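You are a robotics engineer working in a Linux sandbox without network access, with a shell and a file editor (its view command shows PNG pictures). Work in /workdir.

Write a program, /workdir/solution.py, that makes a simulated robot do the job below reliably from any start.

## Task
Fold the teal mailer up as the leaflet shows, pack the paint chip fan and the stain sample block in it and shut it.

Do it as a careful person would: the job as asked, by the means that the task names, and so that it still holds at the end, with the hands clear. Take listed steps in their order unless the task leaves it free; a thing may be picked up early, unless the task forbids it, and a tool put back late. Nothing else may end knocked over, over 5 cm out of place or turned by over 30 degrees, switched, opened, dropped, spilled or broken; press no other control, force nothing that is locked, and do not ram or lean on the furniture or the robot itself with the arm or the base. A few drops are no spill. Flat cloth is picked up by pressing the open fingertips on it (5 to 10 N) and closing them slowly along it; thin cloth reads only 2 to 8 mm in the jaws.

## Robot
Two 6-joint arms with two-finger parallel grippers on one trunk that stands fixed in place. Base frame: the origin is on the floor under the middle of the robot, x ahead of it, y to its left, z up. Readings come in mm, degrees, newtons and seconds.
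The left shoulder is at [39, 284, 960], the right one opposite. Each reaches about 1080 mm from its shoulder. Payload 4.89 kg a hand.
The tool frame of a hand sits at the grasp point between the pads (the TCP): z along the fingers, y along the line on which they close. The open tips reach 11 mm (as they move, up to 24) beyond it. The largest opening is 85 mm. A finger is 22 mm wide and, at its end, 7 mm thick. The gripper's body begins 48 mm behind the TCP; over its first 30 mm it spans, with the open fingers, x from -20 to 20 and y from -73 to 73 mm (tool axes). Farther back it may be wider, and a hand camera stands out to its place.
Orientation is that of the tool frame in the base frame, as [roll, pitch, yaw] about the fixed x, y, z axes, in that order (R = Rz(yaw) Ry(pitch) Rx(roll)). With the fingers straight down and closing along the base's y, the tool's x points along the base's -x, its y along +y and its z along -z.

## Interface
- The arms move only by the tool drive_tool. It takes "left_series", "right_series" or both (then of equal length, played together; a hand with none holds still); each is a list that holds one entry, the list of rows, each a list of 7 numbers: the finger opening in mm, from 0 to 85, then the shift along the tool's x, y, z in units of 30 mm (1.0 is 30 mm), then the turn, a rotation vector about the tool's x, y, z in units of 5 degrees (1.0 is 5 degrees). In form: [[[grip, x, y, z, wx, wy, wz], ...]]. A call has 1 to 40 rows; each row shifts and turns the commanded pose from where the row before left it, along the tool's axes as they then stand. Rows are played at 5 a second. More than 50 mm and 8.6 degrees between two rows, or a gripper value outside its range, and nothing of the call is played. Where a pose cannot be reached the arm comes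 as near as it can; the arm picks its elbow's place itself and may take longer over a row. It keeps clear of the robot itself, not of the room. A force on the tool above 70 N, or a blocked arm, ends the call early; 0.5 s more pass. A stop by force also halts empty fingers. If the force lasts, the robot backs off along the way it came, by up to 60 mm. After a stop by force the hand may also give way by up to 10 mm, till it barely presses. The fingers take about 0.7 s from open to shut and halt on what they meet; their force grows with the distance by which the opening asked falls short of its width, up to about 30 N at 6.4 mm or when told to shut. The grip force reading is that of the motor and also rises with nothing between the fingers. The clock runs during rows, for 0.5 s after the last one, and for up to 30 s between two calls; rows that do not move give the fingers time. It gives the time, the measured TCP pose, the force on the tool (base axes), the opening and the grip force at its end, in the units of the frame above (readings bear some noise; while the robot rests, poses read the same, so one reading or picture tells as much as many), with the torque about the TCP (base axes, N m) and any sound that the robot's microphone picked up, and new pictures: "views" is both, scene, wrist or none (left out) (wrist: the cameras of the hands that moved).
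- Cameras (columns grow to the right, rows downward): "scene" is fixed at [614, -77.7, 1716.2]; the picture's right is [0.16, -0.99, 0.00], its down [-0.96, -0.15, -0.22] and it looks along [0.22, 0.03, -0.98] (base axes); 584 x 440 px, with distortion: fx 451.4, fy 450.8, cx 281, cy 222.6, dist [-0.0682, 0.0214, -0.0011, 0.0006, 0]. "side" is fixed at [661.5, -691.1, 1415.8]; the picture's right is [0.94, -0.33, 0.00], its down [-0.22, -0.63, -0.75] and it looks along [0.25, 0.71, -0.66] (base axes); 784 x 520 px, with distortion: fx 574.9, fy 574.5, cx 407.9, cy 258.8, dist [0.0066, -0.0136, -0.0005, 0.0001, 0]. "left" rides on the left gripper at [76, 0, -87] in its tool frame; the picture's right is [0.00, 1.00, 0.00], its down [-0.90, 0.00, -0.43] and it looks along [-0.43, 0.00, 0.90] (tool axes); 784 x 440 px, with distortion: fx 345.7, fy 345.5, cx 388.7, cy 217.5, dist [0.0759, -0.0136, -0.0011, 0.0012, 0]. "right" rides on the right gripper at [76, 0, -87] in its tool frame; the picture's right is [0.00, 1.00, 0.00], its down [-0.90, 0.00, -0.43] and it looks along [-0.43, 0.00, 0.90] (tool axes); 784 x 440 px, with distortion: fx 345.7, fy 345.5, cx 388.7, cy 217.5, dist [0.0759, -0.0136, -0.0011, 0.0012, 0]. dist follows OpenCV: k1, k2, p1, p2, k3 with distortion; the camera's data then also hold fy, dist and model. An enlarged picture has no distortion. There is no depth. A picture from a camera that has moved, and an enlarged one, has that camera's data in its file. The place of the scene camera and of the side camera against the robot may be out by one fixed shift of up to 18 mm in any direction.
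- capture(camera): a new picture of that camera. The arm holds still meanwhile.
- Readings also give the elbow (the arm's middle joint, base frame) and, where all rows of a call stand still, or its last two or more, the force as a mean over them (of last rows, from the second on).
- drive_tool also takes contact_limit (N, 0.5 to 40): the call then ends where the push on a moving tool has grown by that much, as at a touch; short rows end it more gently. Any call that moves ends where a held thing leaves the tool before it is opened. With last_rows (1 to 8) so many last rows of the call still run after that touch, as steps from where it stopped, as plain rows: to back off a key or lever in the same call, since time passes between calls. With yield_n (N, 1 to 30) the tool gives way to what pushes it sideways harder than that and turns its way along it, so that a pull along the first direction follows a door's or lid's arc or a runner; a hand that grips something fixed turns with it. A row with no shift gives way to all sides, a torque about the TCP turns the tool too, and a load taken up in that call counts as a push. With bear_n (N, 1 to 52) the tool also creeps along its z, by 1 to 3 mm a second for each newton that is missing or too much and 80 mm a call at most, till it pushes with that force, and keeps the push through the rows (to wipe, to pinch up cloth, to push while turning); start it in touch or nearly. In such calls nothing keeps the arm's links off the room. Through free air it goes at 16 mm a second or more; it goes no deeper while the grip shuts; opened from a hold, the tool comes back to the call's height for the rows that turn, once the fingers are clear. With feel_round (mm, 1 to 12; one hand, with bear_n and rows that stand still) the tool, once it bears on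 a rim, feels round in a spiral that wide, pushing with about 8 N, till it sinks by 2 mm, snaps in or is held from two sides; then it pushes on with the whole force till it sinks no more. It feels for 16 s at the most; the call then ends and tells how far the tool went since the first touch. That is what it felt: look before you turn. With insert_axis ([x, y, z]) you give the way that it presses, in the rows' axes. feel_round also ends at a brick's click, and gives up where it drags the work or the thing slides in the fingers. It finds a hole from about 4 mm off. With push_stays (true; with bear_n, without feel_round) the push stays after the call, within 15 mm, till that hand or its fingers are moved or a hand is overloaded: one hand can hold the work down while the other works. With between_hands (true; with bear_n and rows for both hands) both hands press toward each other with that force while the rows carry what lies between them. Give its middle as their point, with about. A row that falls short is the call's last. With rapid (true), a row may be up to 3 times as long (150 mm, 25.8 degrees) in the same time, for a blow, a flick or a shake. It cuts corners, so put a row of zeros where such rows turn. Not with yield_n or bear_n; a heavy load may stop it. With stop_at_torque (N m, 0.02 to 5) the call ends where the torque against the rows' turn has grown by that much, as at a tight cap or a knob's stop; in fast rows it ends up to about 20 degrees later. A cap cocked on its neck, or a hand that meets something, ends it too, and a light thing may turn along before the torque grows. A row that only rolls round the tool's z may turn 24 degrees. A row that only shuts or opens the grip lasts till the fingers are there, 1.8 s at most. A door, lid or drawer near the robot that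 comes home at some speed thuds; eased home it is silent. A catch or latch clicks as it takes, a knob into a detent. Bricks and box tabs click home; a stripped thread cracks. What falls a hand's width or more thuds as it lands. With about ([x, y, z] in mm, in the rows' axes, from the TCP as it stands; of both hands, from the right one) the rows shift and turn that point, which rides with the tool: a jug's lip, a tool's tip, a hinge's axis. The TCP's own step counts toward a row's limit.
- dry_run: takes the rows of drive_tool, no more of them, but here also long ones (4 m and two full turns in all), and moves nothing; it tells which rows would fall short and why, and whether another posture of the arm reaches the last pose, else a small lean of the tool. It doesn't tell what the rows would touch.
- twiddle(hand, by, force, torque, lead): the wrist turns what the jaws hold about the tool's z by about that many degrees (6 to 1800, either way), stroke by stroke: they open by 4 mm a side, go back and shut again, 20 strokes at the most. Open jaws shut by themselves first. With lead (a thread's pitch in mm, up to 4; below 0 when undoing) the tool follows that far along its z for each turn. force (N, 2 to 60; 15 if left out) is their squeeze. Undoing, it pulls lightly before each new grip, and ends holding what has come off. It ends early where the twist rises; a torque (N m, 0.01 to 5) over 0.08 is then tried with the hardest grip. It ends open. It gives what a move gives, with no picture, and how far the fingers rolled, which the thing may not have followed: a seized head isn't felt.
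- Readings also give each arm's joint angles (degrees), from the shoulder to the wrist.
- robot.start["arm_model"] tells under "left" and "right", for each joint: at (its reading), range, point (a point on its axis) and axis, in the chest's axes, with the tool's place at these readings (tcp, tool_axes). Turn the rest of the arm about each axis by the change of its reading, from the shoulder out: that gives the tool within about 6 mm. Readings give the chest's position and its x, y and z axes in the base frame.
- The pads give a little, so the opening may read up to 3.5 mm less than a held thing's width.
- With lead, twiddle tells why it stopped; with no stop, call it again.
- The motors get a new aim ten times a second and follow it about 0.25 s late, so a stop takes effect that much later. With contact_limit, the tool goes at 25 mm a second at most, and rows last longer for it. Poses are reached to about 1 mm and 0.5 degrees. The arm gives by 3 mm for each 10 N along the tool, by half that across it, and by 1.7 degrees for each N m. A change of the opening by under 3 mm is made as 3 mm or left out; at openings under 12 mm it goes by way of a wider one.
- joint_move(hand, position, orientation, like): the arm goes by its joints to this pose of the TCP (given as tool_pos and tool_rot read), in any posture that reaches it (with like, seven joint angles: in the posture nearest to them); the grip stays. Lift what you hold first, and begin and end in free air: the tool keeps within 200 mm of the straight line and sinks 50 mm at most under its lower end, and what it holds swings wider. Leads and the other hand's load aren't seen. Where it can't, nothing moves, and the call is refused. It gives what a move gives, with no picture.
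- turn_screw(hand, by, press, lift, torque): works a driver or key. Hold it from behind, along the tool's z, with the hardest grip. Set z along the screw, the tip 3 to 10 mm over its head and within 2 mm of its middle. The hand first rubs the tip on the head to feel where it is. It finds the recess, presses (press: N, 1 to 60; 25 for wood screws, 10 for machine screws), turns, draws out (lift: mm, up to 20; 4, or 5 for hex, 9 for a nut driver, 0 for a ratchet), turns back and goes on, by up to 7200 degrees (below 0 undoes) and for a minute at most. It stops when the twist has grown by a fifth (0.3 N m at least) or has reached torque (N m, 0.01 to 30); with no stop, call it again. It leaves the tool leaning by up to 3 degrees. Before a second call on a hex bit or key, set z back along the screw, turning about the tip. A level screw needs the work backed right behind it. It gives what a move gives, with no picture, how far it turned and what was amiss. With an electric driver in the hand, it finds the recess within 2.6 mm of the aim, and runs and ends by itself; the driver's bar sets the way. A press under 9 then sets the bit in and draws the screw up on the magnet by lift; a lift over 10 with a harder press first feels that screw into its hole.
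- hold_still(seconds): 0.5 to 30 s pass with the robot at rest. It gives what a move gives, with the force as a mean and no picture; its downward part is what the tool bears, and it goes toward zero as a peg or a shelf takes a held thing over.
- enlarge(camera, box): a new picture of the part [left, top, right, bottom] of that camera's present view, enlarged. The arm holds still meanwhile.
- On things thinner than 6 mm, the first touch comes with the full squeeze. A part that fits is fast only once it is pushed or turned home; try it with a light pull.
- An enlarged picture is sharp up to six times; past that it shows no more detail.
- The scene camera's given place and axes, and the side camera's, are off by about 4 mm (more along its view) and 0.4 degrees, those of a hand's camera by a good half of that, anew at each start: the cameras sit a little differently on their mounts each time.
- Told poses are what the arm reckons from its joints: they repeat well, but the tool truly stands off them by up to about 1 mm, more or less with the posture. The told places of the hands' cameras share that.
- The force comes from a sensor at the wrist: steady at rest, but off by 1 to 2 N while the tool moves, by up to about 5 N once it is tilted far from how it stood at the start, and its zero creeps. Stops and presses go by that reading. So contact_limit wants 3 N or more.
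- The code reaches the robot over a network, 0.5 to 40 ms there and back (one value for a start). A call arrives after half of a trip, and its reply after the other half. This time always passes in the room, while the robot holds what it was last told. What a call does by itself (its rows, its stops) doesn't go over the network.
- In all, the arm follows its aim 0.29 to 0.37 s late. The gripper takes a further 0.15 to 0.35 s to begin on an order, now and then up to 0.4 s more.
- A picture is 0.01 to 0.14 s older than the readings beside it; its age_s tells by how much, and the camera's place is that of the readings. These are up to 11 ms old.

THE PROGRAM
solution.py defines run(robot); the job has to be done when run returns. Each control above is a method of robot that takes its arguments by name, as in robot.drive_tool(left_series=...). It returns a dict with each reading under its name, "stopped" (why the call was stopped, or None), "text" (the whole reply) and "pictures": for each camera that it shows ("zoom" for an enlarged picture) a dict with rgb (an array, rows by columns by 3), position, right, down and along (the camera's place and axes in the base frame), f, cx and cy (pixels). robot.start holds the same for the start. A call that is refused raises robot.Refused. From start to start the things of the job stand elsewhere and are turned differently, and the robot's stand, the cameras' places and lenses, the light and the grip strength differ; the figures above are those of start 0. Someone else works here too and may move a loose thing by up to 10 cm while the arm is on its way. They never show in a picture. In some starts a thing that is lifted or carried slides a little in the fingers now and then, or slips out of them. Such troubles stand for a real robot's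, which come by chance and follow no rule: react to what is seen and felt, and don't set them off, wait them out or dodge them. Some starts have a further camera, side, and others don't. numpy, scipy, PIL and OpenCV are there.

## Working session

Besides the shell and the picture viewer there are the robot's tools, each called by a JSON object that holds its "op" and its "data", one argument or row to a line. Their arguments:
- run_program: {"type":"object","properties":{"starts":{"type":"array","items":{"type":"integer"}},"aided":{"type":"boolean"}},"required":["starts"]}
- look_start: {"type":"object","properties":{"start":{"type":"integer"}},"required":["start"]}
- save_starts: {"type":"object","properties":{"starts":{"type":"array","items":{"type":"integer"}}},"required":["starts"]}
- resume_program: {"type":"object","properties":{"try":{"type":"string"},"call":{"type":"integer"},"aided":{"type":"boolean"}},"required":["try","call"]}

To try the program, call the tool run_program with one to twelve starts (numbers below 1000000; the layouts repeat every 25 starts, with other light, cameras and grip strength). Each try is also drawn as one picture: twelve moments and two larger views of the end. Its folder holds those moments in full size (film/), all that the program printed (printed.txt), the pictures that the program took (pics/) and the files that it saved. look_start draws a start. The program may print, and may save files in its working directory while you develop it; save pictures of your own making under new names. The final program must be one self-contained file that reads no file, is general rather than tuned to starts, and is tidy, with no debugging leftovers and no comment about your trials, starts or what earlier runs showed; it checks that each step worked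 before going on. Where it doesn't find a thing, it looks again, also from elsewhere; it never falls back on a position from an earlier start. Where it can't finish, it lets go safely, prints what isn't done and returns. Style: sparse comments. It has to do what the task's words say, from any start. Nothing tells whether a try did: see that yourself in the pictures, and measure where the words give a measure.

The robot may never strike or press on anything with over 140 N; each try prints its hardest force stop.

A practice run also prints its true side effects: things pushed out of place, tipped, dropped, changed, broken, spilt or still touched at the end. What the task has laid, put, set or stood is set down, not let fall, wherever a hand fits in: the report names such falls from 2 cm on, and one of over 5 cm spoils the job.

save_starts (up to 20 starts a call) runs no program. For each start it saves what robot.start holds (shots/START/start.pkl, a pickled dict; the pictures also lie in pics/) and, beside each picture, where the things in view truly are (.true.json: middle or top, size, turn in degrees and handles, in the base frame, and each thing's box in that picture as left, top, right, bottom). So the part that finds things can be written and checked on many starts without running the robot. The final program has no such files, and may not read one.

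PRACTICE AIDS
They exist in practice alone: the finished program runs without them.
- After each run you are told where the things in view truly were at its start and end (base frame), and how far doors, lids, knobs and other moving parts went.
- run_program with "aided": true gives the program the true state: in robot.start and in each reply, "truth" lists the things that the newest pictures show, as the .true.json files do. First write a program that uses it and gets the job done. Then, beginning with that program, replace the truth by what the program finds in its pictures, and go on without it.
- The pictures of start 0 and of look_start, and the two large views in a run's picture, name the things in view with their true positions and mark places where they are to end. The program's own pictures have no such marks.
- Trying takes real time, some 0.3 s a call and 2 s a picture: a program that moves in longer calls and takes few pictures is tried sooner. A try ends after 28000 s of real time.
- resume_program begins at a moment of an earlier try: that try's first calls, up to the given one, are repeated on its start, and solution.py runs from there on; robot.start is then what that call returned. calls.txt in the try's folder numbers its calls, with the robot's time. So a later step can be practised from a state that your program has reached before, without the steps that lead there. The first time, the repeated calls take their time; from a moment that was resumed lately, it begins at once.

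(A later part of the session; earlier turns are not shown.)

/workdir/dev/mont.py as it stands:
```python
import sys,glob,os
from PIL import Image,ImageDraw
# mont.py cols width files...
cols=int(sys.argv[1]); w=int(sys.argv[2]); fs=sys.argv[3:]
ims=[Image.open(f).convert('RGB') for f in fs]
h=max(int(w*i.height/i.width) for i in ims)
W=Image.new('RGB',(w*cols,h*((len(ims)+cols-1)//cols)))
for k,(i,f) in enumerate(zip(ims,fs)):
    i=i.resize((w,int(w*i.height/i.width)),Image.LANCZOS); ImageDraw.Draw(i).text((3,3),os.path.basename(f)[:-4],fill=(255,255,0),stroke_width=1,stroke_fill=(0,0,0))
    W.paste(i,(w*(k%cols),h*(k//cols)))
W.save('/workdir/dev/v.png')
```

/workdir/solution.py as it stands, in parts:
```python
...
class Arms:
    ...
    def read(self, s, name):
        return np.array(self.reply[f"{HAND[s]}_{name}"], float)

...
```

{"op": "resume_program", "data": {
  "try": "079_start684",
  "call": 195,
  "aided": true
}}

```text
start 684: the program ran to its end; ended at 505 s after 0 calls; force stops 0; side effects: none; picture: runs/080_start684/film.png
truly, at the start (base frame, mm): teal mailer middle [749.0, -23.0, 723.0], turned -73.0 degrees; paint chip fan middle [682.0, 342.0, 731.0], turned 108.0 degrees; teal mailer inside top [752.0, -22.0, 725.0], turned -73.0 degrees; stain sample block middle [940.0, -289.0, 731.0], turned 67.0 degrees; teal mailer left inner wall middle [692.0, 162.0, 723.0], turned to -0.0 degrees (shut 90.0, open 0.0); teal mailer left front ear middle [638.0, 61.0, 723.0], turned to -0.0 degrees (shut 90.0, open 0.0); teal mailer left wall top middle [702.0, 130.0, 723.0], turned to -0.0 degrees (shut 90.0, open 0.0); teal mailer left outer wall middle [712.0, 96.0, 723.0], turned to -0.0 degrees (shut 90.0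, open 0.0); teal mailer right front ear middle [703.0, -155.0, 723.0], turned to -0.0 degrees (shut 90.0, open 0.0); teal mailer left back ear middle [794.0, 108.0, 723.0], turned to 0.0 degrees (shut 90.0, open 0.0); teal mailer front wall middle [669.0, -47.0, 723.0], turned to 0.0 degrees (shut 90.0, open 0.0); teal mailer right inner wall middle [805.0, -209.0, 723.0], turned to -0.0 degrees (shut 90.0, open 0.0); teal mailer right wall top middle [795.0, -176.0, 723.0], turned to -0.0 degrees (shut 90.0, open 0.0); teal mailer right outer wall middle [785.0, -143.0, 723.0], turned to -0.0 degrees (shut 90.0, open 0.0)
truly, at the end (base frame, mm): teal mailer middle [670.0, -1.0, 724.0], turned -90.0 degrees; paint chip fan middle [698.0, 345.0, 731.0], turned 176.0 degrees; teal mailer inside top [674.0, -1.0, 725.0], turned -90.0 degrees; stain sample block middle [940.0, -289.0, 731.0], turned 67.0 degrees; teal mailer left lid wing middle [736.0, 103.0, 835.0], turned to 8.8 degrees (shut 90.0, open 0.0); teal mailer left outer wall middle [670.0, 92.0, 755.0], turned to 89.6 degrees (shut 90.0, open 0.0); teal mailer left back ear middle [699.0, 89.0, 754.0], turned to 89.4 degrees (shut 90.0, open 0.0); teal mailer left wall top middle [670.0, 89.0, 786.0], turned to 93.0 degrees (shut 90.0, open 0.0); teal mailer left inner wall middle [670.0, 85.0, 756.0], turned to 86.4 degrees (shut 90.0, open 0.0); teal mailer left front ear middle [641.0, 89.0, 754.0], turned to 89.4 degrees (shut 90.0, open 0.0); teal mailer right lid wing middle [739.0, -106.0, 833.0], turned to -0.5 degrees (shut 90.0, open 0.0); teal mailer right wall top middle [670.0, -91.0, 786.0], turned to 95.0 degrees (shut 90.0, open 0.0); teal mailer right front ear middle [640.0, -91.0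, 754.0], turned to 89.4 degrees (shut 90.0, open 0.0); teal mailer right outer wall middle [670.0, -95.0, 755.0], turned to 89.6 degrees (shut 90.0, open 0.0); teal mailer right inner wall middle [670.0, -88.0, 755.0], turned to 84.4 degrees (shut 90.0, open 0.0); teal mailer right back ear middle [699.0, -91.0, 754.0], turned to 89.4 degrees (shut 90.0, open 0.0)
truly, parts that move: teal mailer left inner wall turns from 90 (shut) to 0 (open) degrees: -0 at the start, -1.3 to 110.1 on the way, 86.4 at the end; teal mailer left front ear turns from 90 (shut) to 0 (open) degrees: -0 at the start, -0 to 165.6 on the way, 89.4 at the end; teal mailer left wall top turns from 90 (shut) to 0 (open) degrees: -0 at the start, -1.2 to 99.1 on the way, 93 at the end; teal mailer left outer wall turns from 90 (shut) to 0 (open) degrees: -0 at the start, -0.9 to 90.4 on the way, 89.6 at the end; teal mailer right front ear turns from 90 (shut) to 0 (open) degrees: -0 at the start, -0 to 125.3 on the way, 89.4 at the end; teal mailer left back ear turns from 90 (shut) to 0 (open) degrees: 0 at the start, -11.4 to 172 on the way, 89.4 at the end; teal mailer front wall turns from 90 (shut) to 0 (open) degrees: 0 at the start, 0 to 129.7 on the way, 89.4 at the end; teal mailer right inner wall turns from 90 (shut) to 0 (open) degrees: -0 at the start, -1.2 to 100.2 on the way, 84.4 at the end
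['left_width: 0.0', 'right_width: 85.2', 'stopped in row 6 (left hand): the held thing left the tool; the commanded pose is now the measured one']
DONE
```

```bash
cd /workdir && python3 dev/mont.py 3 430 runs/079_start684/pics/{209_left,239_left,258_left,257_right,274_right,296_right}.png runs/079_start657/pics/{009_left,031_right,044_right}.png
```

```text
(no output)
```

View /workdir/dev/v.png

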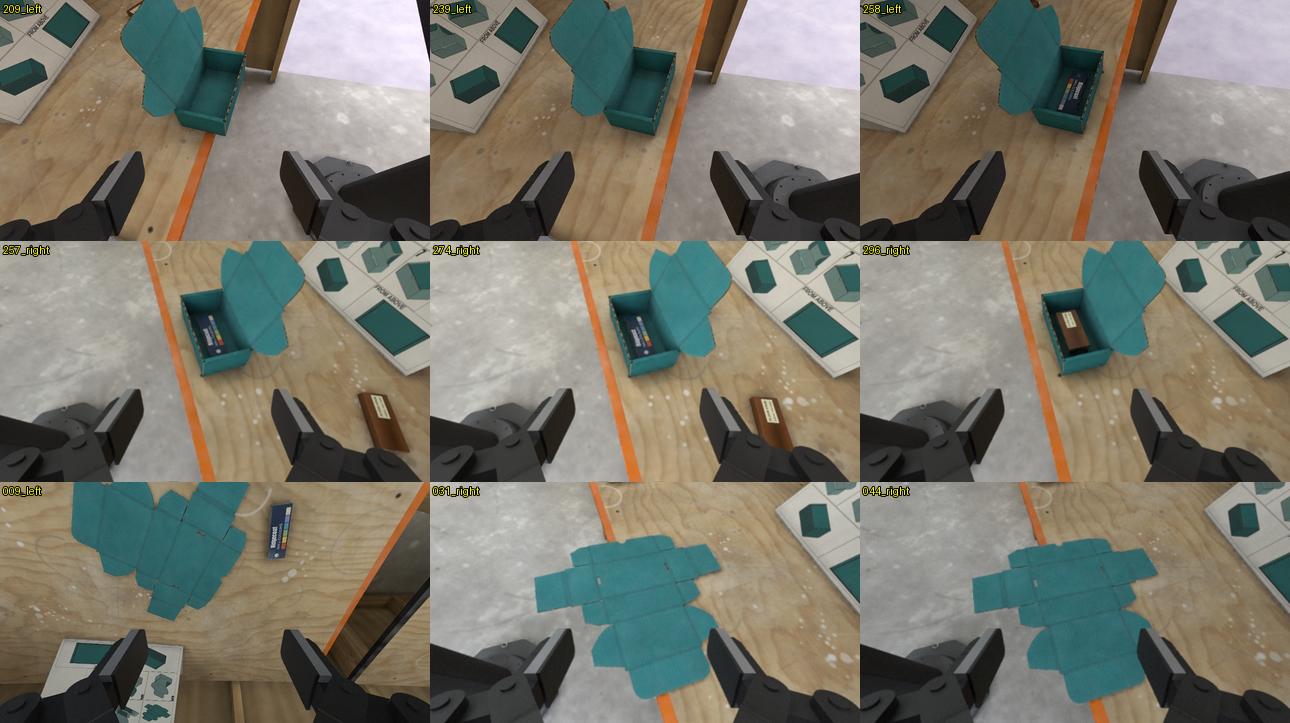

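```bash
cd /workdir && md5sum solution.py dev/final_3275.py && cp dev/final_3275.py solution.py && md5sum solution.py && python3 -c "import ast;ast.parse(open('solution.py').read());print('ok')" && wc solution.py && grep -n "open(\|import \|pickle\|imwrite\|truth" solution.py; grep -n "#" solution.py | head -50
```

```text
05badf5ba1f3b61ae831db4a02ca0467  solution.py
3275424b25acdf3978a3b3a0c988693f  dev/final_3275.py
3275424b25acdf3978a3b3a0c988693f  solution.py
ok
 1269  7575 61073 solution.py
6:import re
7:from collections import namedtuple
8:from contextlib import suppress
9:from itertools import product
11:import cv2
12:import numpy as np
13:from scipy.ndimage import binary_fill_holes, distance_transform_edt, map_coordinates
14:from scipy.spatial.transform import Rotation
44:# ---------------------------------------------------------------- the mailer
45:# Mailer frame: x to its right, y towards the lid, z up from the bench; mm.
113:# ---------------------------------------------------------------- hand poses
230:# ---------------------------------------------------------------- the arms
295:# ---------------------------------------------------------------- grips and pushes, in the mailer frame
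441:# ---------------------------------------------------------------- seeing
714:# ---------------------------------------------------------------- the job
724:    # ------------------------------------------------------------ moving about
815:    # ------------------------------------------------------------ looking
918:    # ------------------------------------------------------------ making room
1005:    # ------------------------------------------------------------ the tray
1125:    # ------------------------------------------------------------ packing and shutting
```

{"op": "run_program", "data": {
  "starts": [700,726,752,779,805,831,858,887,913,939,965,991]
}}

```text
start 700: the program ran to its end; ended at 758 s after 275 calls; force stops 0; side effects: none; picture: runs/081_start700/film.png
truly, at the start (base frame, mm): teal mailer middle [762.0, -62.0, 723.0], turned -126.0 degrees; paint chip fan middle [819.0, 295.0, 731.0], turned 5.0 degrees; teal mailer inside top [765.0, -64.0, 725.0], turned -126.0 degrees; stain sample block middle [888.0, -322.0, 731.0], turned -148.0 degrees; teal mailer left front ear middle [762.0, 77.0, 723.0], turned to -0.0 degrees (shut 90.0, open 0.0); teal mailer right inner wall middle [649.0, -219.0, 723.0], turned to -0.0 degrees (shut 90.0, open 0.0); teal mailer right wall top middle [669.0, -191.0, 723.0], turned to -0.0 degrees (shut 90.0, open 0.0); teal mailer right back ear middle [762.0, -201.0, 723.0], turned to 0.0 degrees (shut 90.0, open 0.0); teal mailer right lid wing middle [834.0, -243.0, 723.0], turned to 0.0 degrees (shut 90.0, open 0.0); teal mailer right outer wall middle [689.0, -163.0, 723.0], turned to -0.0 degrees (shut 90.0, open 0.0); teal mailer front wall middle [695.0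, -13.0, 723.0], turned to 0.0 degrees (shut 90.0, open 0.0); teal mailer left wall top middle [855.0, 68.0, 723.0], turned to -0.0 degrees (shut 90.0, open 0.0); teal mailer left inner wall middle [875.0, 95.0, 723.0], turned to -0.0 degrees (shut 90.0, open 0.0); teal mailer left outer wall middle [835.0, 40.0, 723.0], turned to -0.0 degrees (shut 90.0, open 0.0); teal mailer right front ear middle [630.0, -105.0, 723.0], turned to -0.0 degrees (shut 90.0, open 0.0); teal mailer lid middle [895.0, -158.0, 723.0], turned to -0.0 degrees (shut 90.0, open 0.0)
truly, at the end (base frame, mm): teal mailer middle [700.0, 0.0, 723.0], turned -92.0 degrees; teal mailer inside top [704.0, 0.0, 725.0], turned -92.0 degrees; stain sample block middle [696.0, -1.0, 751.0], turned -92.0 degrees; teal mailer left wall top middle [703.0, 90.0, 786.0], turned to 93.3 degrees (shut 90.0, open 0.0); teal mailer right wall top middle [696.0, -90.0, 786.0], turned to 94.8 degrees (shut 90.0, open 0.0); teal mailer left front ear middle [674.0, 91.0, 754.0], turned to 89.4 degrees (shut 90.0, open 0.0); teal mailer left outer wall middle [703.0, 93.0, 755.0], turned to 89.6 degrees (shut 90.0, open 0.0); teal mailer left lid wing middle [705.0, 82.0, 761.0], turned to 89.0 degrees (shut 90.0, open 0.0); teal mailer right front ear middle [667.0, -89.0, 754.0], turned to 89.4 degrees (shut 90.0, open 0.0); teal mailer left inner wall middle [703.0, 86.0, 755.0], turned to 86.1 degrees (shut 90.0, open 0.0); teal mailer right outer wall middle [696.0, -94.0, 755.0], turned to 89.6 degrees (shut 90.0, open 0.0); teal mailer right lid wing middle [698.0, -83.0, 761.0], turned to 89.0 degrees (shut 90.0, open 0.0); teal mailer right inner wall middle [697.0, -87.0, 755.0], turned to 84.6 degrees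 (shut 90.0, open 0.0); teal mailer left back ear middle [732.0, 89.0, 753.0], turned to 89.5 degrees (shut 90.0, open 0.0); teal mailer right back ear middle [725.0, -91.0, 753.0], turned to 89.5 degrees (shut 90.0, open 0.0); teal mailer lid middle [700.0, 0.0, 784.0], turned to 91.5 degrees (shut 90.0, open 0.0)
truly, parts that move: teal mailer left front ear turns from 90 (shut) to 0 (open) degrees: -0 at the start, -0 to 164.6 on the way, 89.4 at the end; teal mailer right inner wall turns from 90 (shut) to 0 (open) degrees: -0 at the start, -1.2 to 109.4 on the way, 84.6 at the end; teal mailer right wall top turns from 90 (shut) to 0 (open) degrees: -0 at the start, -1 to 98.4 on the way, 94.8 at the end; teal mailer right back ear turns from 90 (shut) to 0 (open) degrees: 0 at the start, -10.8 to 126.8 on the way, 89.5 at the end; teal mailer right lid wing turns from 90 (shut) to 0 (open) degrees: 0 at the start, -0.2 to 172 on the way, 89 at the end; teal mailer right outer wall turns from 90 (shut) to 0 (open) degrees: -0 at the start, -1.3 to 90.4 on the way, 89.6 at the end; teal mailer front wall turns from 90 (shut) to 0 (open) degrees: 0 at the start, 0 to 130.9 on the way, 89.3 at the end; teal mailer left wall top turns from 90 (shut) to 0 (open) degrees: -0 at the start, -0.7 to 99.6 on the way, 93.3 at the end
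Done: the mailer is folded, packed and shut.

start 726: the program ran to its end; ended at 806 s after 307 calls; force stops 0; side effects: none; picture: runs/081_start726/film.png
truly, at the start (base frame, mm): teal mailer middle [735.0, 26.0, 723.0], turned -120.0 degrees; paint chip fan middle [960.0, 214.0, 731.0], turned 24.0 degrees; teal mailer inside top [738.0, 24.0, 725.0], turned -120.0 degrees; stain sample block middle [702.0, -297.0, 731.0], turned 110.0 degrees; teal mailer left front ear middle [719.0, 164.0, 723.0], turned to -0.0 degrees (shut 90.0, open 0.0); teal mailer front wall middle [663.0, 67.0, 723.0], turned to 0.0 degrees (shut 90.0, open 0.0); teal mailer right inner wall middle [639.0, -143.0, 723.0], turned to -0.0 degrees (shut 90.0, open 0.0); teal mailer right wall top middle [656.0, -113.0, 723.0], turned to -0.0 degrees (shut 90.0, open 0.0); teal mailer right back ear middle [750.0, -112.0, 723.0], turned to 0.0 degrees (shut 90.0, open 0.0); teal mailer right lid wing middle [826.0, -146.0, 723.0], turned to 0.0 degrees (shut 90.0, open 0.0); teal mailer left outer wall middle [796.0, 135.0, 723.0], turned to -0.0 degrees (shut 90.0, open 0.0); teal mailer left wall top middle [813.0, 165.0, 723.0], turned to -0.0 degrees (shut 90.0, open 0.0); teal mailer right outer wall middle [673.0, -83.0, 723.0], turned to -0.0 degrees (shut 90.0, open 0.0); teal mailer left inner wall middle [830.0, 195.0, 723.0], turned to -0.0 degrees (shut 90.0, open 0.0); teal mailer right front ear middle [608.0, -32.0, 723.0], turned to -0.0 degrees (shut 90.0, open 0.0)
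truly, at the end (base frame, mm): teal mailer middle [700.0, -2.0, 723.0], turned -92.0 degrees; paint chip fan middle [696.0, -2.0, 734.0], turned 88.0 degrees; teal mailer inside top [704.0, -2.0, 725.0], turned -92.0 degrees; stain sample block middle [695.0, -4.0, 751.0], turned 88.0 degrees; teal mailer left wall top middle [703.0, 88.0, 786.0], turned to 92.6 degrees (shut 90.0, open 0.0); teal mailer right wall top middle [697.0, -92.0, 786.0], turned to 94.4 degrees (shut 90.0, open 0.0); teal mailer left front ear middle [674.0, 89.0, 754.0], turned to 89.4 degrees (shut 90.0, open 0.0); teal mailer left outer wall middle [703.0, 92.0, 755.0], turned to 89.6 degrees (shut 90.0, open 0.0); teal mailer right front ear middle [668.0, -91.0, 754.0], turned to 89.4 degrees (shut 90.0, open 0.0); teal mailer left lid wing middle [704.0, 81.0, 761.0], turned to 89.0 degrees (shut 90.0, open 0.0); teal mailer left inner wall middle [703.0, 85.0, 756.0], turned to 86.7 degrees (shut 90.0, open 0.0); teal mailer right outer wall middle [697.0, -95.0, 755.0], turned to 89.6 degrees (shut 90.0, open 0.0); teal mailer right lid wing middle [699.0, -84.0, 761.0], turned to 89.0 degrees (shut 90.0, open 0.0); teal mailer right inner wall middle [697.0, -88.0, 755.0], turned to 85.0 degrees (shut 90.0, open 0.0); teal mailer left back ear middle [731.0, 87.0, 753.0], turned to 89.5 degrees (shut 90.0, open 0.0); teal mailer right back ear middle [725.0, -93.0, 753.0], turned to 89.5 degrees (shut 90.0, open 0.0)
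truly, parts that move: teal mailer left front ear turns from 90 (shut) to 0 (open) degrees: -0 at the start, -0 to 166.7 on the way, 89.4 at the end; teal mailer front wall turns from 90 (shut) to 0 (open) degrees: 0 at the start, 0 to 128.8 on the way, 89.3 at the end; teal mailer right inner wall turns from 90 (shut) to 0 (open) degrees: -0 at the start, -1.2 to 109.9 on the way, 85 at the end; teal mailer right wall top turns from 90 (shut) to 0 (open) degrees: -0 at the start, -1.1 to 98.9 on the way, 94.4 at the end; teal mailer right back ear turns from 90 (shut) to 0 (open) degrees: 0 at the start, -11 to 128.6 on the way, 89.5 at the end; teal mailer right lid wing turns from 90 (shut) to 0 (open) degrees: 0 at the start, 0 to 172 on the way, 89 at the end; teal mailer left outer wall turns from 90 (shut) to 0 (open) degrees: -0 at the start, -0 to 90.4 on the way, 89.6 at the end; teal mailer left wall top turns from 90 (shut) to 0 (open) degrees: -0 at the start, -1.1 to 99.5 on the way, 92.6 at the end
Done: the mailer is folded, packed and shut.

start 752: the program ran to its end; ended at 769 s after 277 calls; force stops 0; side effects: none; picture: runs/081_start752/film.png
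truly, at the start (base frame, mm): teal mailer middle [771.0, 37.0, 723.0], turned -72.0 degrees; paint chip fan middle [674.0, 390.0, 731.0], turned 56.0 degrees; teal mailer inside top [775.0, 38.0, 725.0], turned -72.0 degrees; stain sample block middle [768.0, -239.0, 731.0], turned -39.0 degrees; teal mailer right front ear middle [728.0, -95.0, 723.0], turned to -0.0 degrees (shut 90.0, open 0.0); teal mailer left inner wall middle [711.0, 221.0, 723.0], turned to -0.0 degrees (shut 90.0, open 0.0); teal mailer left wall top middle [722.0, 189.0, 723.0], turned to -0.0 degrees (shut 90.0, open 0.0); teal mailer right inner wall middle [831.0, -148.0, 723.0], turned to -0.0 degrees (shut 90.0, open 0.0); teal mailer right wall top middle [820.0, -115.0, 723.0], turned to -0.0 degrees (shut 90.0, open 0.0); teal mailer right outer wall middle [809.0, -82.0, 723.0], turned to -0.0 degrees (shut 90.0, open 0.0); teal mailer left outer wall middle [732.0, 156.0, 723.0], turned to -0.0 degrees (shut 90.0, open 0.0); teal mailer left front ear middle [659.0, 119.0, 723.0], turned to -0.0 degrees (shut 90.0, open 0.0); teal mailer front wall middle [692.0, 11.0, 723.0], turned to 0.0 degrees (shut 90.0, open 0.0); teal mailer left back ear middle [814.0, 169.0, 723.0], turned to 0.0 degrees (shut 90.0, open 0.0); teal mailer right back ear middle [883.0, -45.0, 723.0], turned to 0.0 degrees (shut 90.0, open 0.0)
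truly, at the end (base frame, mm): teal mailer middle [673.0, -1.0, 723.0], turned -92.0 degrees; paint chip fan middle [668.0, 0.0, 734.0], turned 89.0 degrees; teal mailer inside top [677.0, -1.0, 725.0], turned -92.0 degrees; stain sample block middle [669.0, -3.0, 751.0], turned -91.0 degrees; teal mailer left wall top middle [676.0, 89.0, 786.0], turned to 93.3 degrees (shut 90.0, open 0.0); teal mailer right wall top middle [671.0, -91.0, 786.0], turned to 94.1 degrees (shut 90.0, open 0.0); teal mailer left front ear middle [647.0, 90.0, 754.0], turned to 89.4 degrees (shut 90.0, open 0.0); teal mailer left outer wall middle [676.0, 92.0, 755.0], turned to 89.6 degrees (shut 90.0, open 0.0); teal mailer left lid wing middle [677.0, 81.0, 761.0], turned to 89.0 degrees (shut 90.0, open 0.0); teal mailer right front ear middle [642.0, -91.0, 754.0], turned to 89.4 degrees (shut 90.0, open 0.0); teal mailer left inner wall middle [676.0, 85.0, 755.0], turned to 86.0 degrees (shut 90.0, open 0.0); teal mailer right outer wall middle [671.0, -95.0, 755.0], turned to 89.6 degrees (shut 90.0, open 0.0); teal mailer right lid wing middle [673.0, -84.0, 761.0], turned to 89.0 degrees (shut 90.0, open 0.0); teal mailer right inner wall middle [671.0, -88.0, 755.0], turned to 85.2 degrees (shut 90.0, open 0.0); teal mailer left back ear middle [704.0, 88.0, 753.0], turned to 89.5 degrees (shut 90.0, open 0.0); teal mailer right back ear middle [699.0, -92.0, 753.0], turned to 89.5 degrees (shut 90.0, open 0.0)
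truly, parts that move: teal mailer right front ear turns from 90 (shut) to 0 (open) degrees: -0 at the start, -0 to 126.4 on the way, 89.4 at the end; teal mailer left inner wall turns from 90 (shut) to 0 (open) degrees: -0 at the start, -1.3 to 105.6 on the way, 86 at the end; teal mailer left wall top turns from 90 (shut) to 0 (open) degrees: -0 at the start, -1.2 to 99.2 on the way, 93.3 at the end; teal mailer right inner wall turns from 90 (shut) to 0 (open) degrees: -0 at the start, -1.3 to 104.4 on the way, 85.2 at the end; teal mailer right wall top turns from 90 (shut) to 0 (open) degrees: -0 at the start, -1.2 to 98.2 on the way, 94.1 at the end; teal mailer right outer wall turns from 90 (shut) to 0 (open) degrees: -0 at the start, -0 to 90.4 on the way, 89.6 at the end; teal mailer left outer wall turns from 90 (shut) to 0 (open) degrees: -0 at the start, -1.2 to 90.4 on the way, 89.6 at the end; teal mailer left front ear turns from 90 (shut) to 0 (open) degrees: -0 at the start, -0 to 169.1 on the way, 89.4 at the end
Done: the mailer is folded, packed and shut.

start 779: the program ran to its end; ended at 764 s after 268 calls; force stops 0; side effects: none; picture: runs/081_start779/film.png
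truly, at the start (base frame, mm): teal mailer middle [711.0, -12.0, 723.0], turned -68.0 degrees; paint chip fan middle [829.0, 332.0, 731.0], turned -61.0 degrees; teal mailer inside top [715.0, -11.0, 725.0], turned -68.0 degrees; stain sample block middle [682.0, -302.0, 731.0], turned -166.0 degrees; teal mailer right front ear middle [677.0, -147.0, 723.0], turned to -0.0 degrees (shut 90.0, open 0.0); teal mailer right inner wall middle [783.0, -192.0, 723.0], turned to -0.0 degrees (shut 90.0, open 0.0); teal mailer right wall top middle [770.0, -161.0, 723.0], turned to -0.0 degrees (shut 90.0, open 0.0); teal mailer right outer wall middle [758.0, -128.0, 723.0], turned to -0.0 degrees (shut 90.0, open 0.0); teal mailer front wall middle [635.0, -42.0, 723.0], turned to 0.0 degrees (shut 90.0, open 0.0); teal mailer right back ear middle [829.0, -87.0, 723.0], turned to 0.0 degrees (shut 90.0, open 0.0); teal mailer back wall middle [789.0, 19.0, 723.0], turned to -0.0 degrees (shut 90.0, open 0.0); teal mailer left front ear middle [594.0, 63.0, 723.0], turned to -0.0 degrees (shut 90.0, open 0.0); teal mailer right lid wing middle [903.0, -49.0, 723.0], turned to 0.0 degrees (shut 90.0, open 0.0)
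truly, at the end (base frame, mm): teal mailer middle [663.0, -1.0, 723.0], turned -93.0 degrees; paint chip fan middle [661.0, 0.0, 734.0], turned -93.0 degrees; teal mailer inside top [667.0, -1.0, 725.0], turned -93.0 degrees; stain sample block middle [661.0, -1.0, 751.0], turned -93.0 degrees; teal mailer left wall top middle [668.0, 90.0, 786.0], turned to 93.2 degrees (shut 90.0, open 0.0); teal mailer right wall top middle [659.0, -91.0, 786.0], turned to 94.3 degrees (shut 90.0, open 0.0); teal mailer left front ear middle [638.0, 91.0, 754.0], turned to 89.4 degrees (shut 90.0, open 0.0); teal mailer left outer wall middle [668.0, 93.0, 755.0], turned to 89.6 degrees (shut 90.0, open 0.0); teal mailer right front ear middle [630.0, -89.0, 754.0], turned to 89.4 degrees (shut 90.0, open 0.0); teal mailer left lid wing middle [669.0, 82.0, 761.0], turned to 89.0 degrees (shut 90.0, open 0.0); teal mailer left inner wall middle [667.0, 86.0, 755.0], turned to 86.1 degrees (shut 90.0, open 0.0); teal mailer right outer wall middle [659.0, -94.0, 755.0], turned to 89.6 degrees (shut 90.0, open 0.0); teal mailer right lid wing middle [661.0, -83.0, 761.0], turned to 89.0 degrees (shut 90.0, open 0.0); teal mailer right inner wall middle [659.0, -87.0, 755.0], turned to 85.0 degrees (shut 90.0, open 0.0); teal mailer left back ear middle [696.0, 88.0, 753.0], turned to 89.5 degrees (shut 90.0, open 0.0); teal mailer right back ear middle [687.0, -92.0, 753.0], turned to 89.5 degrees (shut 90.0, open 0.0)
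truly, parts that move: teal mailer right front ear turns from 90 (shut) to 0 (open) degrees: -0 at the start, -0 to 125.6 on the way, 89.4 at the end; teal mailer right inner wall turns from 90 (shut) to 0 (open) degrees: -0 at the start, -1.2 to 109 on the way, 85 at the end; teal mailer right wall top turns from 90 (shut) to 0 (open) degrees: -0 at the start, -1.2 to 98.6 on the way, 94.3 at the end; teal mailer right outer wall turns from 90 (shut) to 0 (open) degrees: -0 at the start, -0 to 90.4 on the way, 89.6 at the end; teal mailer front wall turns from 90 (shut) to 0 (open) degrees: 0 at the start, 0 to 130.7 on the way, 89.3 at the end; teal mailer right back ear turns from 90 (shut) to 0 (open) degrees: 0 at the start, -11.1 to 128.3 on the way, 89.5 at the end; teal mailer back wall turns from 90 (shut) to 0 (open) degrees: -0 at the start, -0 to 141 on the way, 91.1 at the end; teal mailer left front ear turns from 90 (shut) to 0 (open) degrees: -0 at the start, -0 to 170.7 on the way, 89.4 at the end
Done: the mailer is folded, packed and shut.

start 805: the program ran to its end; ended at 796 s after 293 calls; force stops 0; side effects: none; picture: runs/081_start805/film.png
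truly, at the start (base frame, mm): teal mailer middle [856.0, 154.0, 723.0], turned 114.0 degrees; paint chip fan middle [834.0, 437.0, 731.0], turned 104.0 degrees; teal mailer inside top [852.0, 153.0, 725.0], turned 114.0 degrees; stain sample block middle [739.0, -215.0, 731.0], turned 164.0 degrees; teal mailer left lid wing middle [749.0, -8.0, 723.0], turned to 0.0 degrees (shut 90.0, open 0.0); teal mailer tuck flap middle [635.0, 56.0, 723.0], turned to -0.0 degrees (shut 90.0, open 0.0); teal mailer lid middle [706.0, 87.0, 723.0], turned to -0.0 degrees (shut 90.0, open 0.0); teal mailer left back ear middle [827.0, 18.0, 723.0], turned to 0.0 degrees (shut 90.0, open 0.0); teal mailer back wall middle [780.0, 121.0, 723.0], turned to -0.0 degrees (shut 90.0, open 0.0)
truly, at the end (base frame, mm): teal mailer middle [670.0, -1.0, 723.0], turned -91.0 degrees; paint chip fan middle [666.0, -3.0, 734.0], turned 90.0 degrees; teal mailer inside top [674.0, -1.0, 725.0], turned -91.0 degrees; stain sample block middle [666.0, -1.0, 751.0], turned 89.0 degrees; teal mailer left wall top middle [671.0, 89.0, 786.0], turned to 93.0 degrees (shut 90.0, open 0.0); teal mailer right wall top middle [668.0, -92.0, 786.0], turned to 94.3 degrees (shut 90.0, open 0.0); teal mailer left front ear middle [642.0, 89.0, 754.0], turned to 89.4 degrees (shut 90.0, open 0.0); teal mailer left outer wall middle [671.0, 92.0, 755.0], turned to 89.6 degrees (shut 90.0, open 0.0); teal mailer right front ear middle [639.0, -91.0, 754.0], turned to 89.4 degrees (shut 90.0, open 0.0); teal mailer left lid wing middle [672.0, 81.0, 761.0], turned to 89.0 degrees (shut 90.0, open 0.0); teal mailer left inner wall middle [671.0, 85.0, 755.0], turned to 86.4 degrees (shut 90.0, open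 0.0); teal mailer right outer wall middle [668.0, -95.0, 755.0], turned to 89.6 degrees (shut 90.0, open 0.0); teal mailer right lid wing middle [670.0, -84.0, 761.0], turned to 89.0 degrees (shut 90.0, open 0.0); teal mailer right inner wall middle [668.0, -88.0, 755.0], turned to 85.0 degrees (shut 90.0, open 0.0); teal mailer left back ear middle [699.0, 88.0, 753.0], turned to 89.5 degrees (shut 90.0, open 0.0); teal mailer right back ear middle [697.0, -92.0, 753.0], turned to 89.5 degrees (shut 90.0, open 0.0)
truly, parts that move: teal mailer left lid wing turns from 90 (shut) to 0 (open) degrees: 0 at the start, 0 to 172 on the way, 89 at the end; teal mailer tuck flap turns from 90 (shut) to 0 (open) degrees: -0 at the start, -0 to 112.4 on the way, 88.1 at the end; teal mailer lid turns from 90 (shut) to 0 (open) degrees: -0 at the start, -46.6 to 91.5 on the way, 91.5 at the end; teal mailer left back ear turns from 90 (shut) to 0 (open) degrees: 0 at the start, -11.8 to 169.6 on the way, 89.5 at the end; teal mailer back wall turns from 90 (shut) to 0 (open) degrees: -0 at the start, -0 to 141.4 on the way, 91.1 at the end; teal mailer right back ear turns from 90 (shut) to 0 (open) degrees: 0 at the start, -11.8 to 126.7 on the way, 89.5 at the end; teal mailer right wall top turns from 90 (shut) to 0 (open) degrees: -0 at the start, -1 to 98.4 on the way, 94.3 at the end; teal mailer right outer wall turns from 90 (shut) to 0 (open) degrees: -0 at the start, -1.4 to 90.4 on the way, 89.6 at the end
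Done: the mailer is folded, packed and shut.

start 831: the program ran to its end; ended at 790 s after 283 calls; force stops 0; side effects: none; picture: runs/081_start831/film.png
truly, at the start (base frame, mm): teal mailer middle [861.0, 42.0, 723.0], turned 114.0 degrees; paint chip fan middle [776.0, 315.0, 731.0], turned 32.0 degrees; teal mailer inside top [858.0, 41.0, 725.0], turned 114.0 degrees; stain sample block middle [753.0, -357.0, 731.0], turned 164.0 degrees; teal mailer right inner wall middle [782.0, 219.0, 723.0], turned to -0.0 degrees (shut 90.0, open 0.0); teal mailer right wall top middle [796.0, 188.0, 723.0], turned to -0.0 degrees (shut 90.0, open 0.0); teal mailer tuck flap middle [641.0, -57.0, 723.0], turned to -0.0 degrees (shut 90.0, open 0.0); teal mailer right back ear middle [741.0, 111.0, 723.0], turned to 0.0 degrees (shut 90.0, open 0.0); teal mailer right outer wall middle [810.0, 156.0, 723.0], turned to -0.0 degrees (shut 90.0, open 0.0); teal mailer right lid wing middle [668.0, 70.0, 723.0], turned to 0.0 degrees (shut 90.0, open 0.0); teal mailer left lid wing middle [755.0, -121.0, 723.0], turned to 0.0 degrees (shut 90.0, open 0.0); teal mailer lid middle [712.0, -25.0, 723.0], turned to -0.0 degrees (shut 90.0, open 0.0); teal mailer right front ear middle [889.0, 178.0, 723.0], turned to -0.0 degrees (shut 90.0, open 0.0); teal mailer back wall middle [786.0, 8.0, 723.0], turned to -0.0 degrees (shut 90.0, open 0.0); teal mailer left back ear middle [833.0, -94.0, 723.0], turned to 0.0 degrees (shut 90.0, open 0.0); teal mailer front wall middle [937.0, 76.0, 723.0], turned to 0.0 degrees (shut 90.0, open 0.0)
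truly, at the end (base frame, mm): teal mailer middle [699.0, -2.0, 723.0], turned -92.0 degrees; paint chip fan middle [694.0, 2.0, 734.0], turned -93.0 degrees; teal mailer inside top [703.0, -2.0, 725.0], turned -92.0 degrees; stain sample block middle [695.0, -3.0, 751.0], turned 88.0 degrees; teal mailer left wall top middle [703.0, 89.0, 786.0], turned to 93.6 degrees (shut 90.0, open 0.0); teal mailer right wall top middle [696.0, -92.0, 786.0], turned to 94.3 degrees (shut 90.0, open 0.0); teal mailer left front ear middle [674.0, 90.0, 754.0], turned to 89.4 degrees (shut 90.0, open 0.0); teal mailer right front ear middle [667.0, -90.0, 754.0], turned to 89.4 degrees (shut 90.0, open 0.0); teal mailer left outer wall middle [703.0, 92.0, 755.0], turned to 89.6 degrees (shut 90.0, open 0.0); teal mailer left lid wing middle [704.0, 81.0, 761.0], turned to 89.0 degrees (shut 90.0, open 0.0); teal mailer left inner wall middle [703.0, 85.0, 755.0], turned to 85.8 degrees (shut 90.0, open 0.0); teal mailer right outer wall middle [696.0, -95.0, 755.0], turned to 89.6 degrees (shut 90.0, open 0.0); teal mailer right lid wing middle [698.0, -84.0, 761.0], turned to 89.0 degrees (shut 90.0, open 0.0); teal mailer right inner wall middle [696.0, -88.0, 755.0], turned to 85.0 degrees (shut 90.0, open 0.0); teal mailer left back ear middle [732.0, 87.0, 753.0], turned to 89.5 degrees (shut 90.0, open 0.0); teal mailer right back ear middle [724.0, -93.0, 753.0], turned to 89.5 degrees (shut 90.0, open 0.0)
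truly, parts that move: teal mailer right inner wall turns from 90 (shut) to 0 (open) degrees: -0 at the start, -1.3 to 107 on the way, 85 at the end; teal mailer right wall top turns from 90 (shut) to 0 (open) degrees: -0 at the start, -1.2 to 98.5 on the way, 94.3 at the end; teal mailer tuck flap turns from 90 (shut) to 0 (open) degrees: -0 at the start, -0 to 113.3 on the way, 88.1 at the end; teal mailer right back ear turns from 90 (shut) to 0 (open) degrees: 0 at the start, -10.9 to 129.1 on the way, 89.5 at the end; teal mailer right outer wall turns from 90 (shut) to 0 (open) degrees: -0 at the start, -1.3 to 90.4 on the way, 89.6 at the end; teal mailer right lid wing turns from 90 (shut) to 0 (open) degrees: 0 at the start, 0 to 172 on the way, 89 at the end; teal mailer left lid wing turns from 90 (shut) to 0 (open) degrees: 0 at the start, 0 to 172 on the way, 89 at the end; teal mailer lid turns from 90 (shut) to 0 (open) degrees: -0 at the start, -45.5 to 91.4 on the way, 91.4 at the end
Done: the mailer is folded, packed and shut.

start 858: the program ran to its end; ended at 771 s after 283 calls; force stops 0; side effects: none; picture: runs/081_start858/film.png
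truly, at the start (base frame, mm): teal mailer middle [770.0, 24.0, 723.0], turned -60.0 degrees; paint chip fan middle [751.0, 344.0, 731.0], turned -124.0 degrees; teal mailer inside top [773.0, 26.0, 725.0], turned -60.0 degrees; stain sample block middle [658.0, -323.0, 731.0], turned -83.0 degrees; teal mailer right front ear middle [757.0, -114.0, 723.0], turned to -0.0 degrees (shut 90.0, open 0.0); teal mailer left inner wall middle [672.0, 191.0, 723.0], turned to -0.0 degrees (shut 90.0, open 0.0); teal mailer left front ear middle [643.0, 80.0, 723.0], turned to -0.0 degrees (shut 90.0, open 0.0); teal mailer left wall top middle [689.0, 162.0, 723.0], turned to -0.0 degrees (shut 90.0, open 0.0); teal mailer front wall middle [699.0, -18.0, 723.0], turned to 0.0 degrees (shut 90.0, open 0.0); teal mailer left outer wall middle [707.0, 132.0, 723.0], turned to -0.0 degrees (shut 90.0, open 0.0); teal mailer right wall top middle [851.0, -114.0, 723.0], turned to -0.0 degrees (shut 90.0, open 0.0); teal mailer right outer wall middle [833.0, -84.0, 723.0], turned to -0.0 degrees (shut 90.0, open 0.0); teal mailer right inner wall middle [868.0, -143.0, 723.0], turned to -0.0 degrees (shut 90.0, open 0.0); teal mailer left back ear middle [783.0, 162.0, 723.0], turned to 0.0 degrees (shut 90.0, open 0.0); teal mailer left lid wing middle [859.0, 198.0, 723.0], turned to 0.0 degrees (shut 90.0, open 0.0); teal mailer right back ear middle [897.0, -32.0, 723.0], turned to 0.0 degrees (shut 90.0, open 0.0)
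truly, at the end (base frame, mm): teal mailer middle [664.0, -2.0, 723.0], turned -92.0 degrees; paint chip fan middle [661.0, -1.0, 734.0], turned -93.0 degrees; teal mailer inside top [668.0, -2.0, 725.0], turned -92.0 degrees; stain sample block middle [660.0, -2.0, 751.0], turned -93.0 degrees; teal mailer left wall top middle [667.0, 88.0, 786.0], turned to 92.9 degrees (shut 90.0, open 0.0); teal mailer right wall top middle [660.0, -92.0, 786.0], turned to 94.7 degrees (shut 90.0, open 0.0); teal mailer left front ear middle [638.0, 89.0, 754.0], turned to 89.4 degrees (shut 90.0, open 0.0); teal mailer right front ear middle [631.0, -91.0, 754.0], turned to 89.4 degrees (shut 90.0, open 0.0); teal mailer left outer wall middle [668.0, 92.0, 755.0], turned to 89.6 degrees (shut 90.0, open 0.0); teal mailer left lid wing middle [669.0, 81.0, 761.0], turned to 89.0 degrees (shut 90.0, open 0.0); teal mailer left inner wall middle [667.0, 85.0, 756.0], turned to 86.4 degrees (shut 90.0, open 0.0); teal mailer right outer wall middle [660.0, -95.0, 755.0], turned to 89.6 degrees (shut 90.0, open 0.0); teal mailer right lid wing middle [662.0, -84.0, 761.0], turned to 89.0 degrees (shut 90.0, open 0.0); teal mailer right inner wall middle [660.0, -88.0, 755.0], turned to 84.7 degrees (shut 90.0, open 0.0); teal mailer left back ear middle [696.0, 87.0, 753.0], turned to 89.5 degrees (shut 90.0, open 0.0); teal mailer right back ear middle [688.0, -93.0, 753.0], turned to 89.5 degrees (shut 90.0, open 0.0)
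truly, parts that move: teal mailer right front ear turns from 90 (shut) to 0 (open) degrees: -0 at the start, -0 to 128.8 on the way, 89.4 at the end; teal mailer left inner wall turns from 90 (shut) to 0 (open) degrees: -0 at the start, -3.5 to 108.9 on the way, 86.4 at the end; teal mailer left front ear turns from 90 (shut) to 0 (open) degrees: -0 at the start, -0 to 171 on the way, 89.4 at the end; teal mailer left wall top turns from 90 (shut) to 0 (open) degrees: -0 at the start, -1 to 99.4 on the way, 92.9 at the end; teal mailer front wall turns from 90 (shut) to 0 (open) degrees: 0 at the start, 0 to 130.6 on the way, 89.3 at the end; teal mailer left outer wall turns from 90 (shut) to 0 (open) degrees: -0 at the start, -1.1 to 90.4 on the way, 89.6 at the end; teal mailer right wall top turns from 90 (shut) to 0 (open) degrees: -0 at the start, -0.9 to 98.9 on the way, 94.7 at the end; teal mailer right outer wall turns from 90 (shut) to 0 (open) degrees: -0 at the start, -0 to 90.4 on the way, 89.6 at the end
Done: the mailer is folded, packed and shut.

start 887: the program ran to its end; ended at 770 s after 273 calls; force stops 0; side effects: none; picture: runs/081_start887/film.png
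truly, at the start (base frame, mm): teal mailer middle [711.0, 101.0, 723.0], turned -55.0 degrees; paint chip fan middle [657.0, 430.0, 731.0], turned 172.0 degrees; teal mailer inside top [714.0, 103.0, 725.0], turned -55.0 degrees; stain sample block middle [826.0, -190.0, 731.0], turned 38.0 degrees; teal mailer right front ear middle [708.0, -38.0, 723.0], turned to -0.0 degrees (shut 90.0, open 0.0); teal mailer front wall middle [643.0, 54.0, 723.0], turned to 0.0 degrees (shut 90.0, open 0.0); teal mailer right wall top middle [802.0, -30.0, 723.0], turned to -0.0 degrees (shut 90.0, open 0.0); teal mailer right outer wall middle [782.0, -2.0, 723.0], turned to -0.0 degrees (shut 90.0, open 0.0); teal mailer right inner wall middle [821.0, -58.0, 723.0], turned to -0.0 degrees (shut 90.0, open 0.0); teal mailer left front ear middle [579.0, 147.0, 723.0], turned to -0.0 degrees (shut 90.0, open 0.0); teal mailer right back ear middle [842.0, 55.0, 723.0], turned to 0.0 degrees (shut 90.0, open 0.0); teal mailer left inner wall middle [600.0, 260.0, 723.0], turned to -0.0 degrees (shut 90.0, open 0.0); teal mailer left wall top middle [619.0, 232.0, 723.0], turned to -0.0 degrees (shut 90.0, open 0.0); teal mailer back wall middle [779.0, 148.0, 723.0], turned to -0.0 degrees (shut 90.0, open 0.0); teal mailer left outer wall middle [639.0, 204.0, 723.0], turned to -0.0 degrees (shut 90.0, open 0.0); teal mailer left back ear middle [713.0, 240.0, 723.0], turned to 0.0 degrees (shut 90.0, open 0.0)
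truly, at the end (base frame, mm): teal mailer middle [673.0, 0.0, 723.0], turned -91.0 degrees; paint chip fan middle [669.0, 2.0, 734.0], turned 89.0 degrees; stain sample block middle [670.0, 3.0, 751.0], turned 89.0 degrees; teal mailer left wall top middle [675.0, 90.0, 786.0], turned to 93.5 degrees (shut 90.0, open 0.0); teal mailer right wall top middle [671.0, -90.0, 786.0], turned to 94.5 degrees (shut 90.0, open 0.0); teal mailer left front ear middle [646.0, 91.0, 754.0], turned to 89.4 degrees (shut 90.0, open 0.0); teal mailer left outer wall middle [675.0, 93.0, 755.0], turned to 89.6 degrees (shut 90.0, open 0.0); teal mailer right front ear middle [642.0, -90.0, 754.0], turned to 89.4 degrees (shut 90.0, open 0.0); teal mailer left lid wing middle [676.0, 82.0, 761.0], turned to 89.0 degrees (shut 90.0, open 0.0); teal mailer left inner wall middle [675.0, 86.0, 755.0], turned to 85.9 degrees (shut 90.0, open 0.0); teal mailer right outer wall middle [671.0, -94.0, 755.0], turned to 89.6 degrees (shut 90.0, open 0.0); teal mailer right lid wing middle [673.0, -83.0, 761.0], turned to 89.0 degrees (shut 90.0, open 0.0); teal mailer right inner wall middle [671.0, -87.0, 755.0], turned to 84.8 degrees (shut 90.0, open 0.0); teal mailer left back ear middle [703.0, 89.0, 753.0], turned to 89.5 degrees (shut 90.0, open 0.0); teal mailer right back ear middle [699.0, -91.0, 753.0], turned to 89.5 degrees (shut 90.0, open 0.0); teal mailer lid middle [673.0, 0.0, 784.0], turned to 91.5 degrees (shut 90.0, open 0.0)
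truly, parts that move: teal mailer right front ear turns from 90 (shut) to 0 (open) degrees: -0 at the start, -0 to 126.6 on the way, 89.4 at the end; teal mailer front wall turns from 90 (shut) to 0 (open) degrees: 0 at the start, 0 to 130.8 on the way, 89.3 at the end; teal mailer right wall top turns from 90 (shut) to 0 (open) degrees: -0 at the start, -0.9 to 99 on the way, 94.5 at the end; teal mailer right outer wall turns from 90 (shut) to 0 (open) degrees: -0 at the start, -0 to 90.4 on the way, 89.6 at the end; teal mailer right inner wall turns from 90 (shut) to 0 (open) degrees: -0 at the start, -1 to 110.2 on the way, 84.8 at the end; teal mailer left front ear turns from 90 (shut) to 0 (open) degrees: -0 at the start, -0 to 168.5 on the way, 89.4 at the end; teal mailer right back ear turns from 90 (shut) to 0 (open) degrees: 0 at the start, -12.8 to 129.4 on the way, 89.5 at the end; teal mailer left inner wall turns from 90 (shut) to 0 (open) degrees: -0 at the start, -1.1 to 99.5 on the way, 85.9 at the end
Done: the mailer is folded, packed and shut.

start 913: the program ran to its end; ended at 741 s after 261 calls; force stops 0; side effects: none; picture: runs/081_start913/film.png
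truly, at the start (base frame, mm): teal mailer middle [760.0, 0.0, 723.0], turned -101.0 degrees; paint chip fan middle [800.0, 293.0, 731.0], turned -37.0 degrees; teal mailer inside top [764.0, -1.0, 725.0], turned -101.0 degrees; stain sample block middle [787.0, -381.0, 731.0], turned 10.0 degrees; teal mailer right inner wall middle [722.0, -190.0, 723.0], turned to -0.0 degrees (shut 90.0, open 0.0); teal mailer right wall top middle [729.0, -157.0, 723.0], turned to -0.0 degrees (shut 90.0, open 0.0); teal mailer right outer wall middle [736.0, -123.0, 723.0], turned to -0.0 degrees (shut 90.0, open 0.0); teal mailer right front ear middle [658.0, -95.0, 723.0], turned to -0.0 degrees (shut 90.0, open 0.0); teal mailer right back ear middle [818.0, -127.0, 723.0], turned to 0.0 degrees (shut 90.0, open 0.0); teal mailer right lid wing middle [901.0, -135.0, 723.0], turned to 0.0 degrees (shut 90.0, open 0.0); teal mailer left front ear middle [702.0, 126.0, 723.0], turned to -0.0 degrees (shut 90.0, open 0.0); teal mailer front wall middle [679.0, 16.0, 723.0], turned to 0.0 degrees (shut 90.0, open 0.0); teal mailer back wall middle [842.0, -17.0, 723.0], turned to -0.0 degrees (shut 90.0, open 0.0); teal mailer left inner wall middle [798.0, 190.0, 723.0], turned to -0.0 degrees (shut 90.0, open 0.0); teal mailer left wall top middle [791.0, 157.0, 723.0], turned to -0.0 degrees (shut 90.0, open 0.0); teal mailer left outer wall middle [784.0, 122.0, 723.0], turned to -0.0 degrees (shut 90.0, open 0.0)
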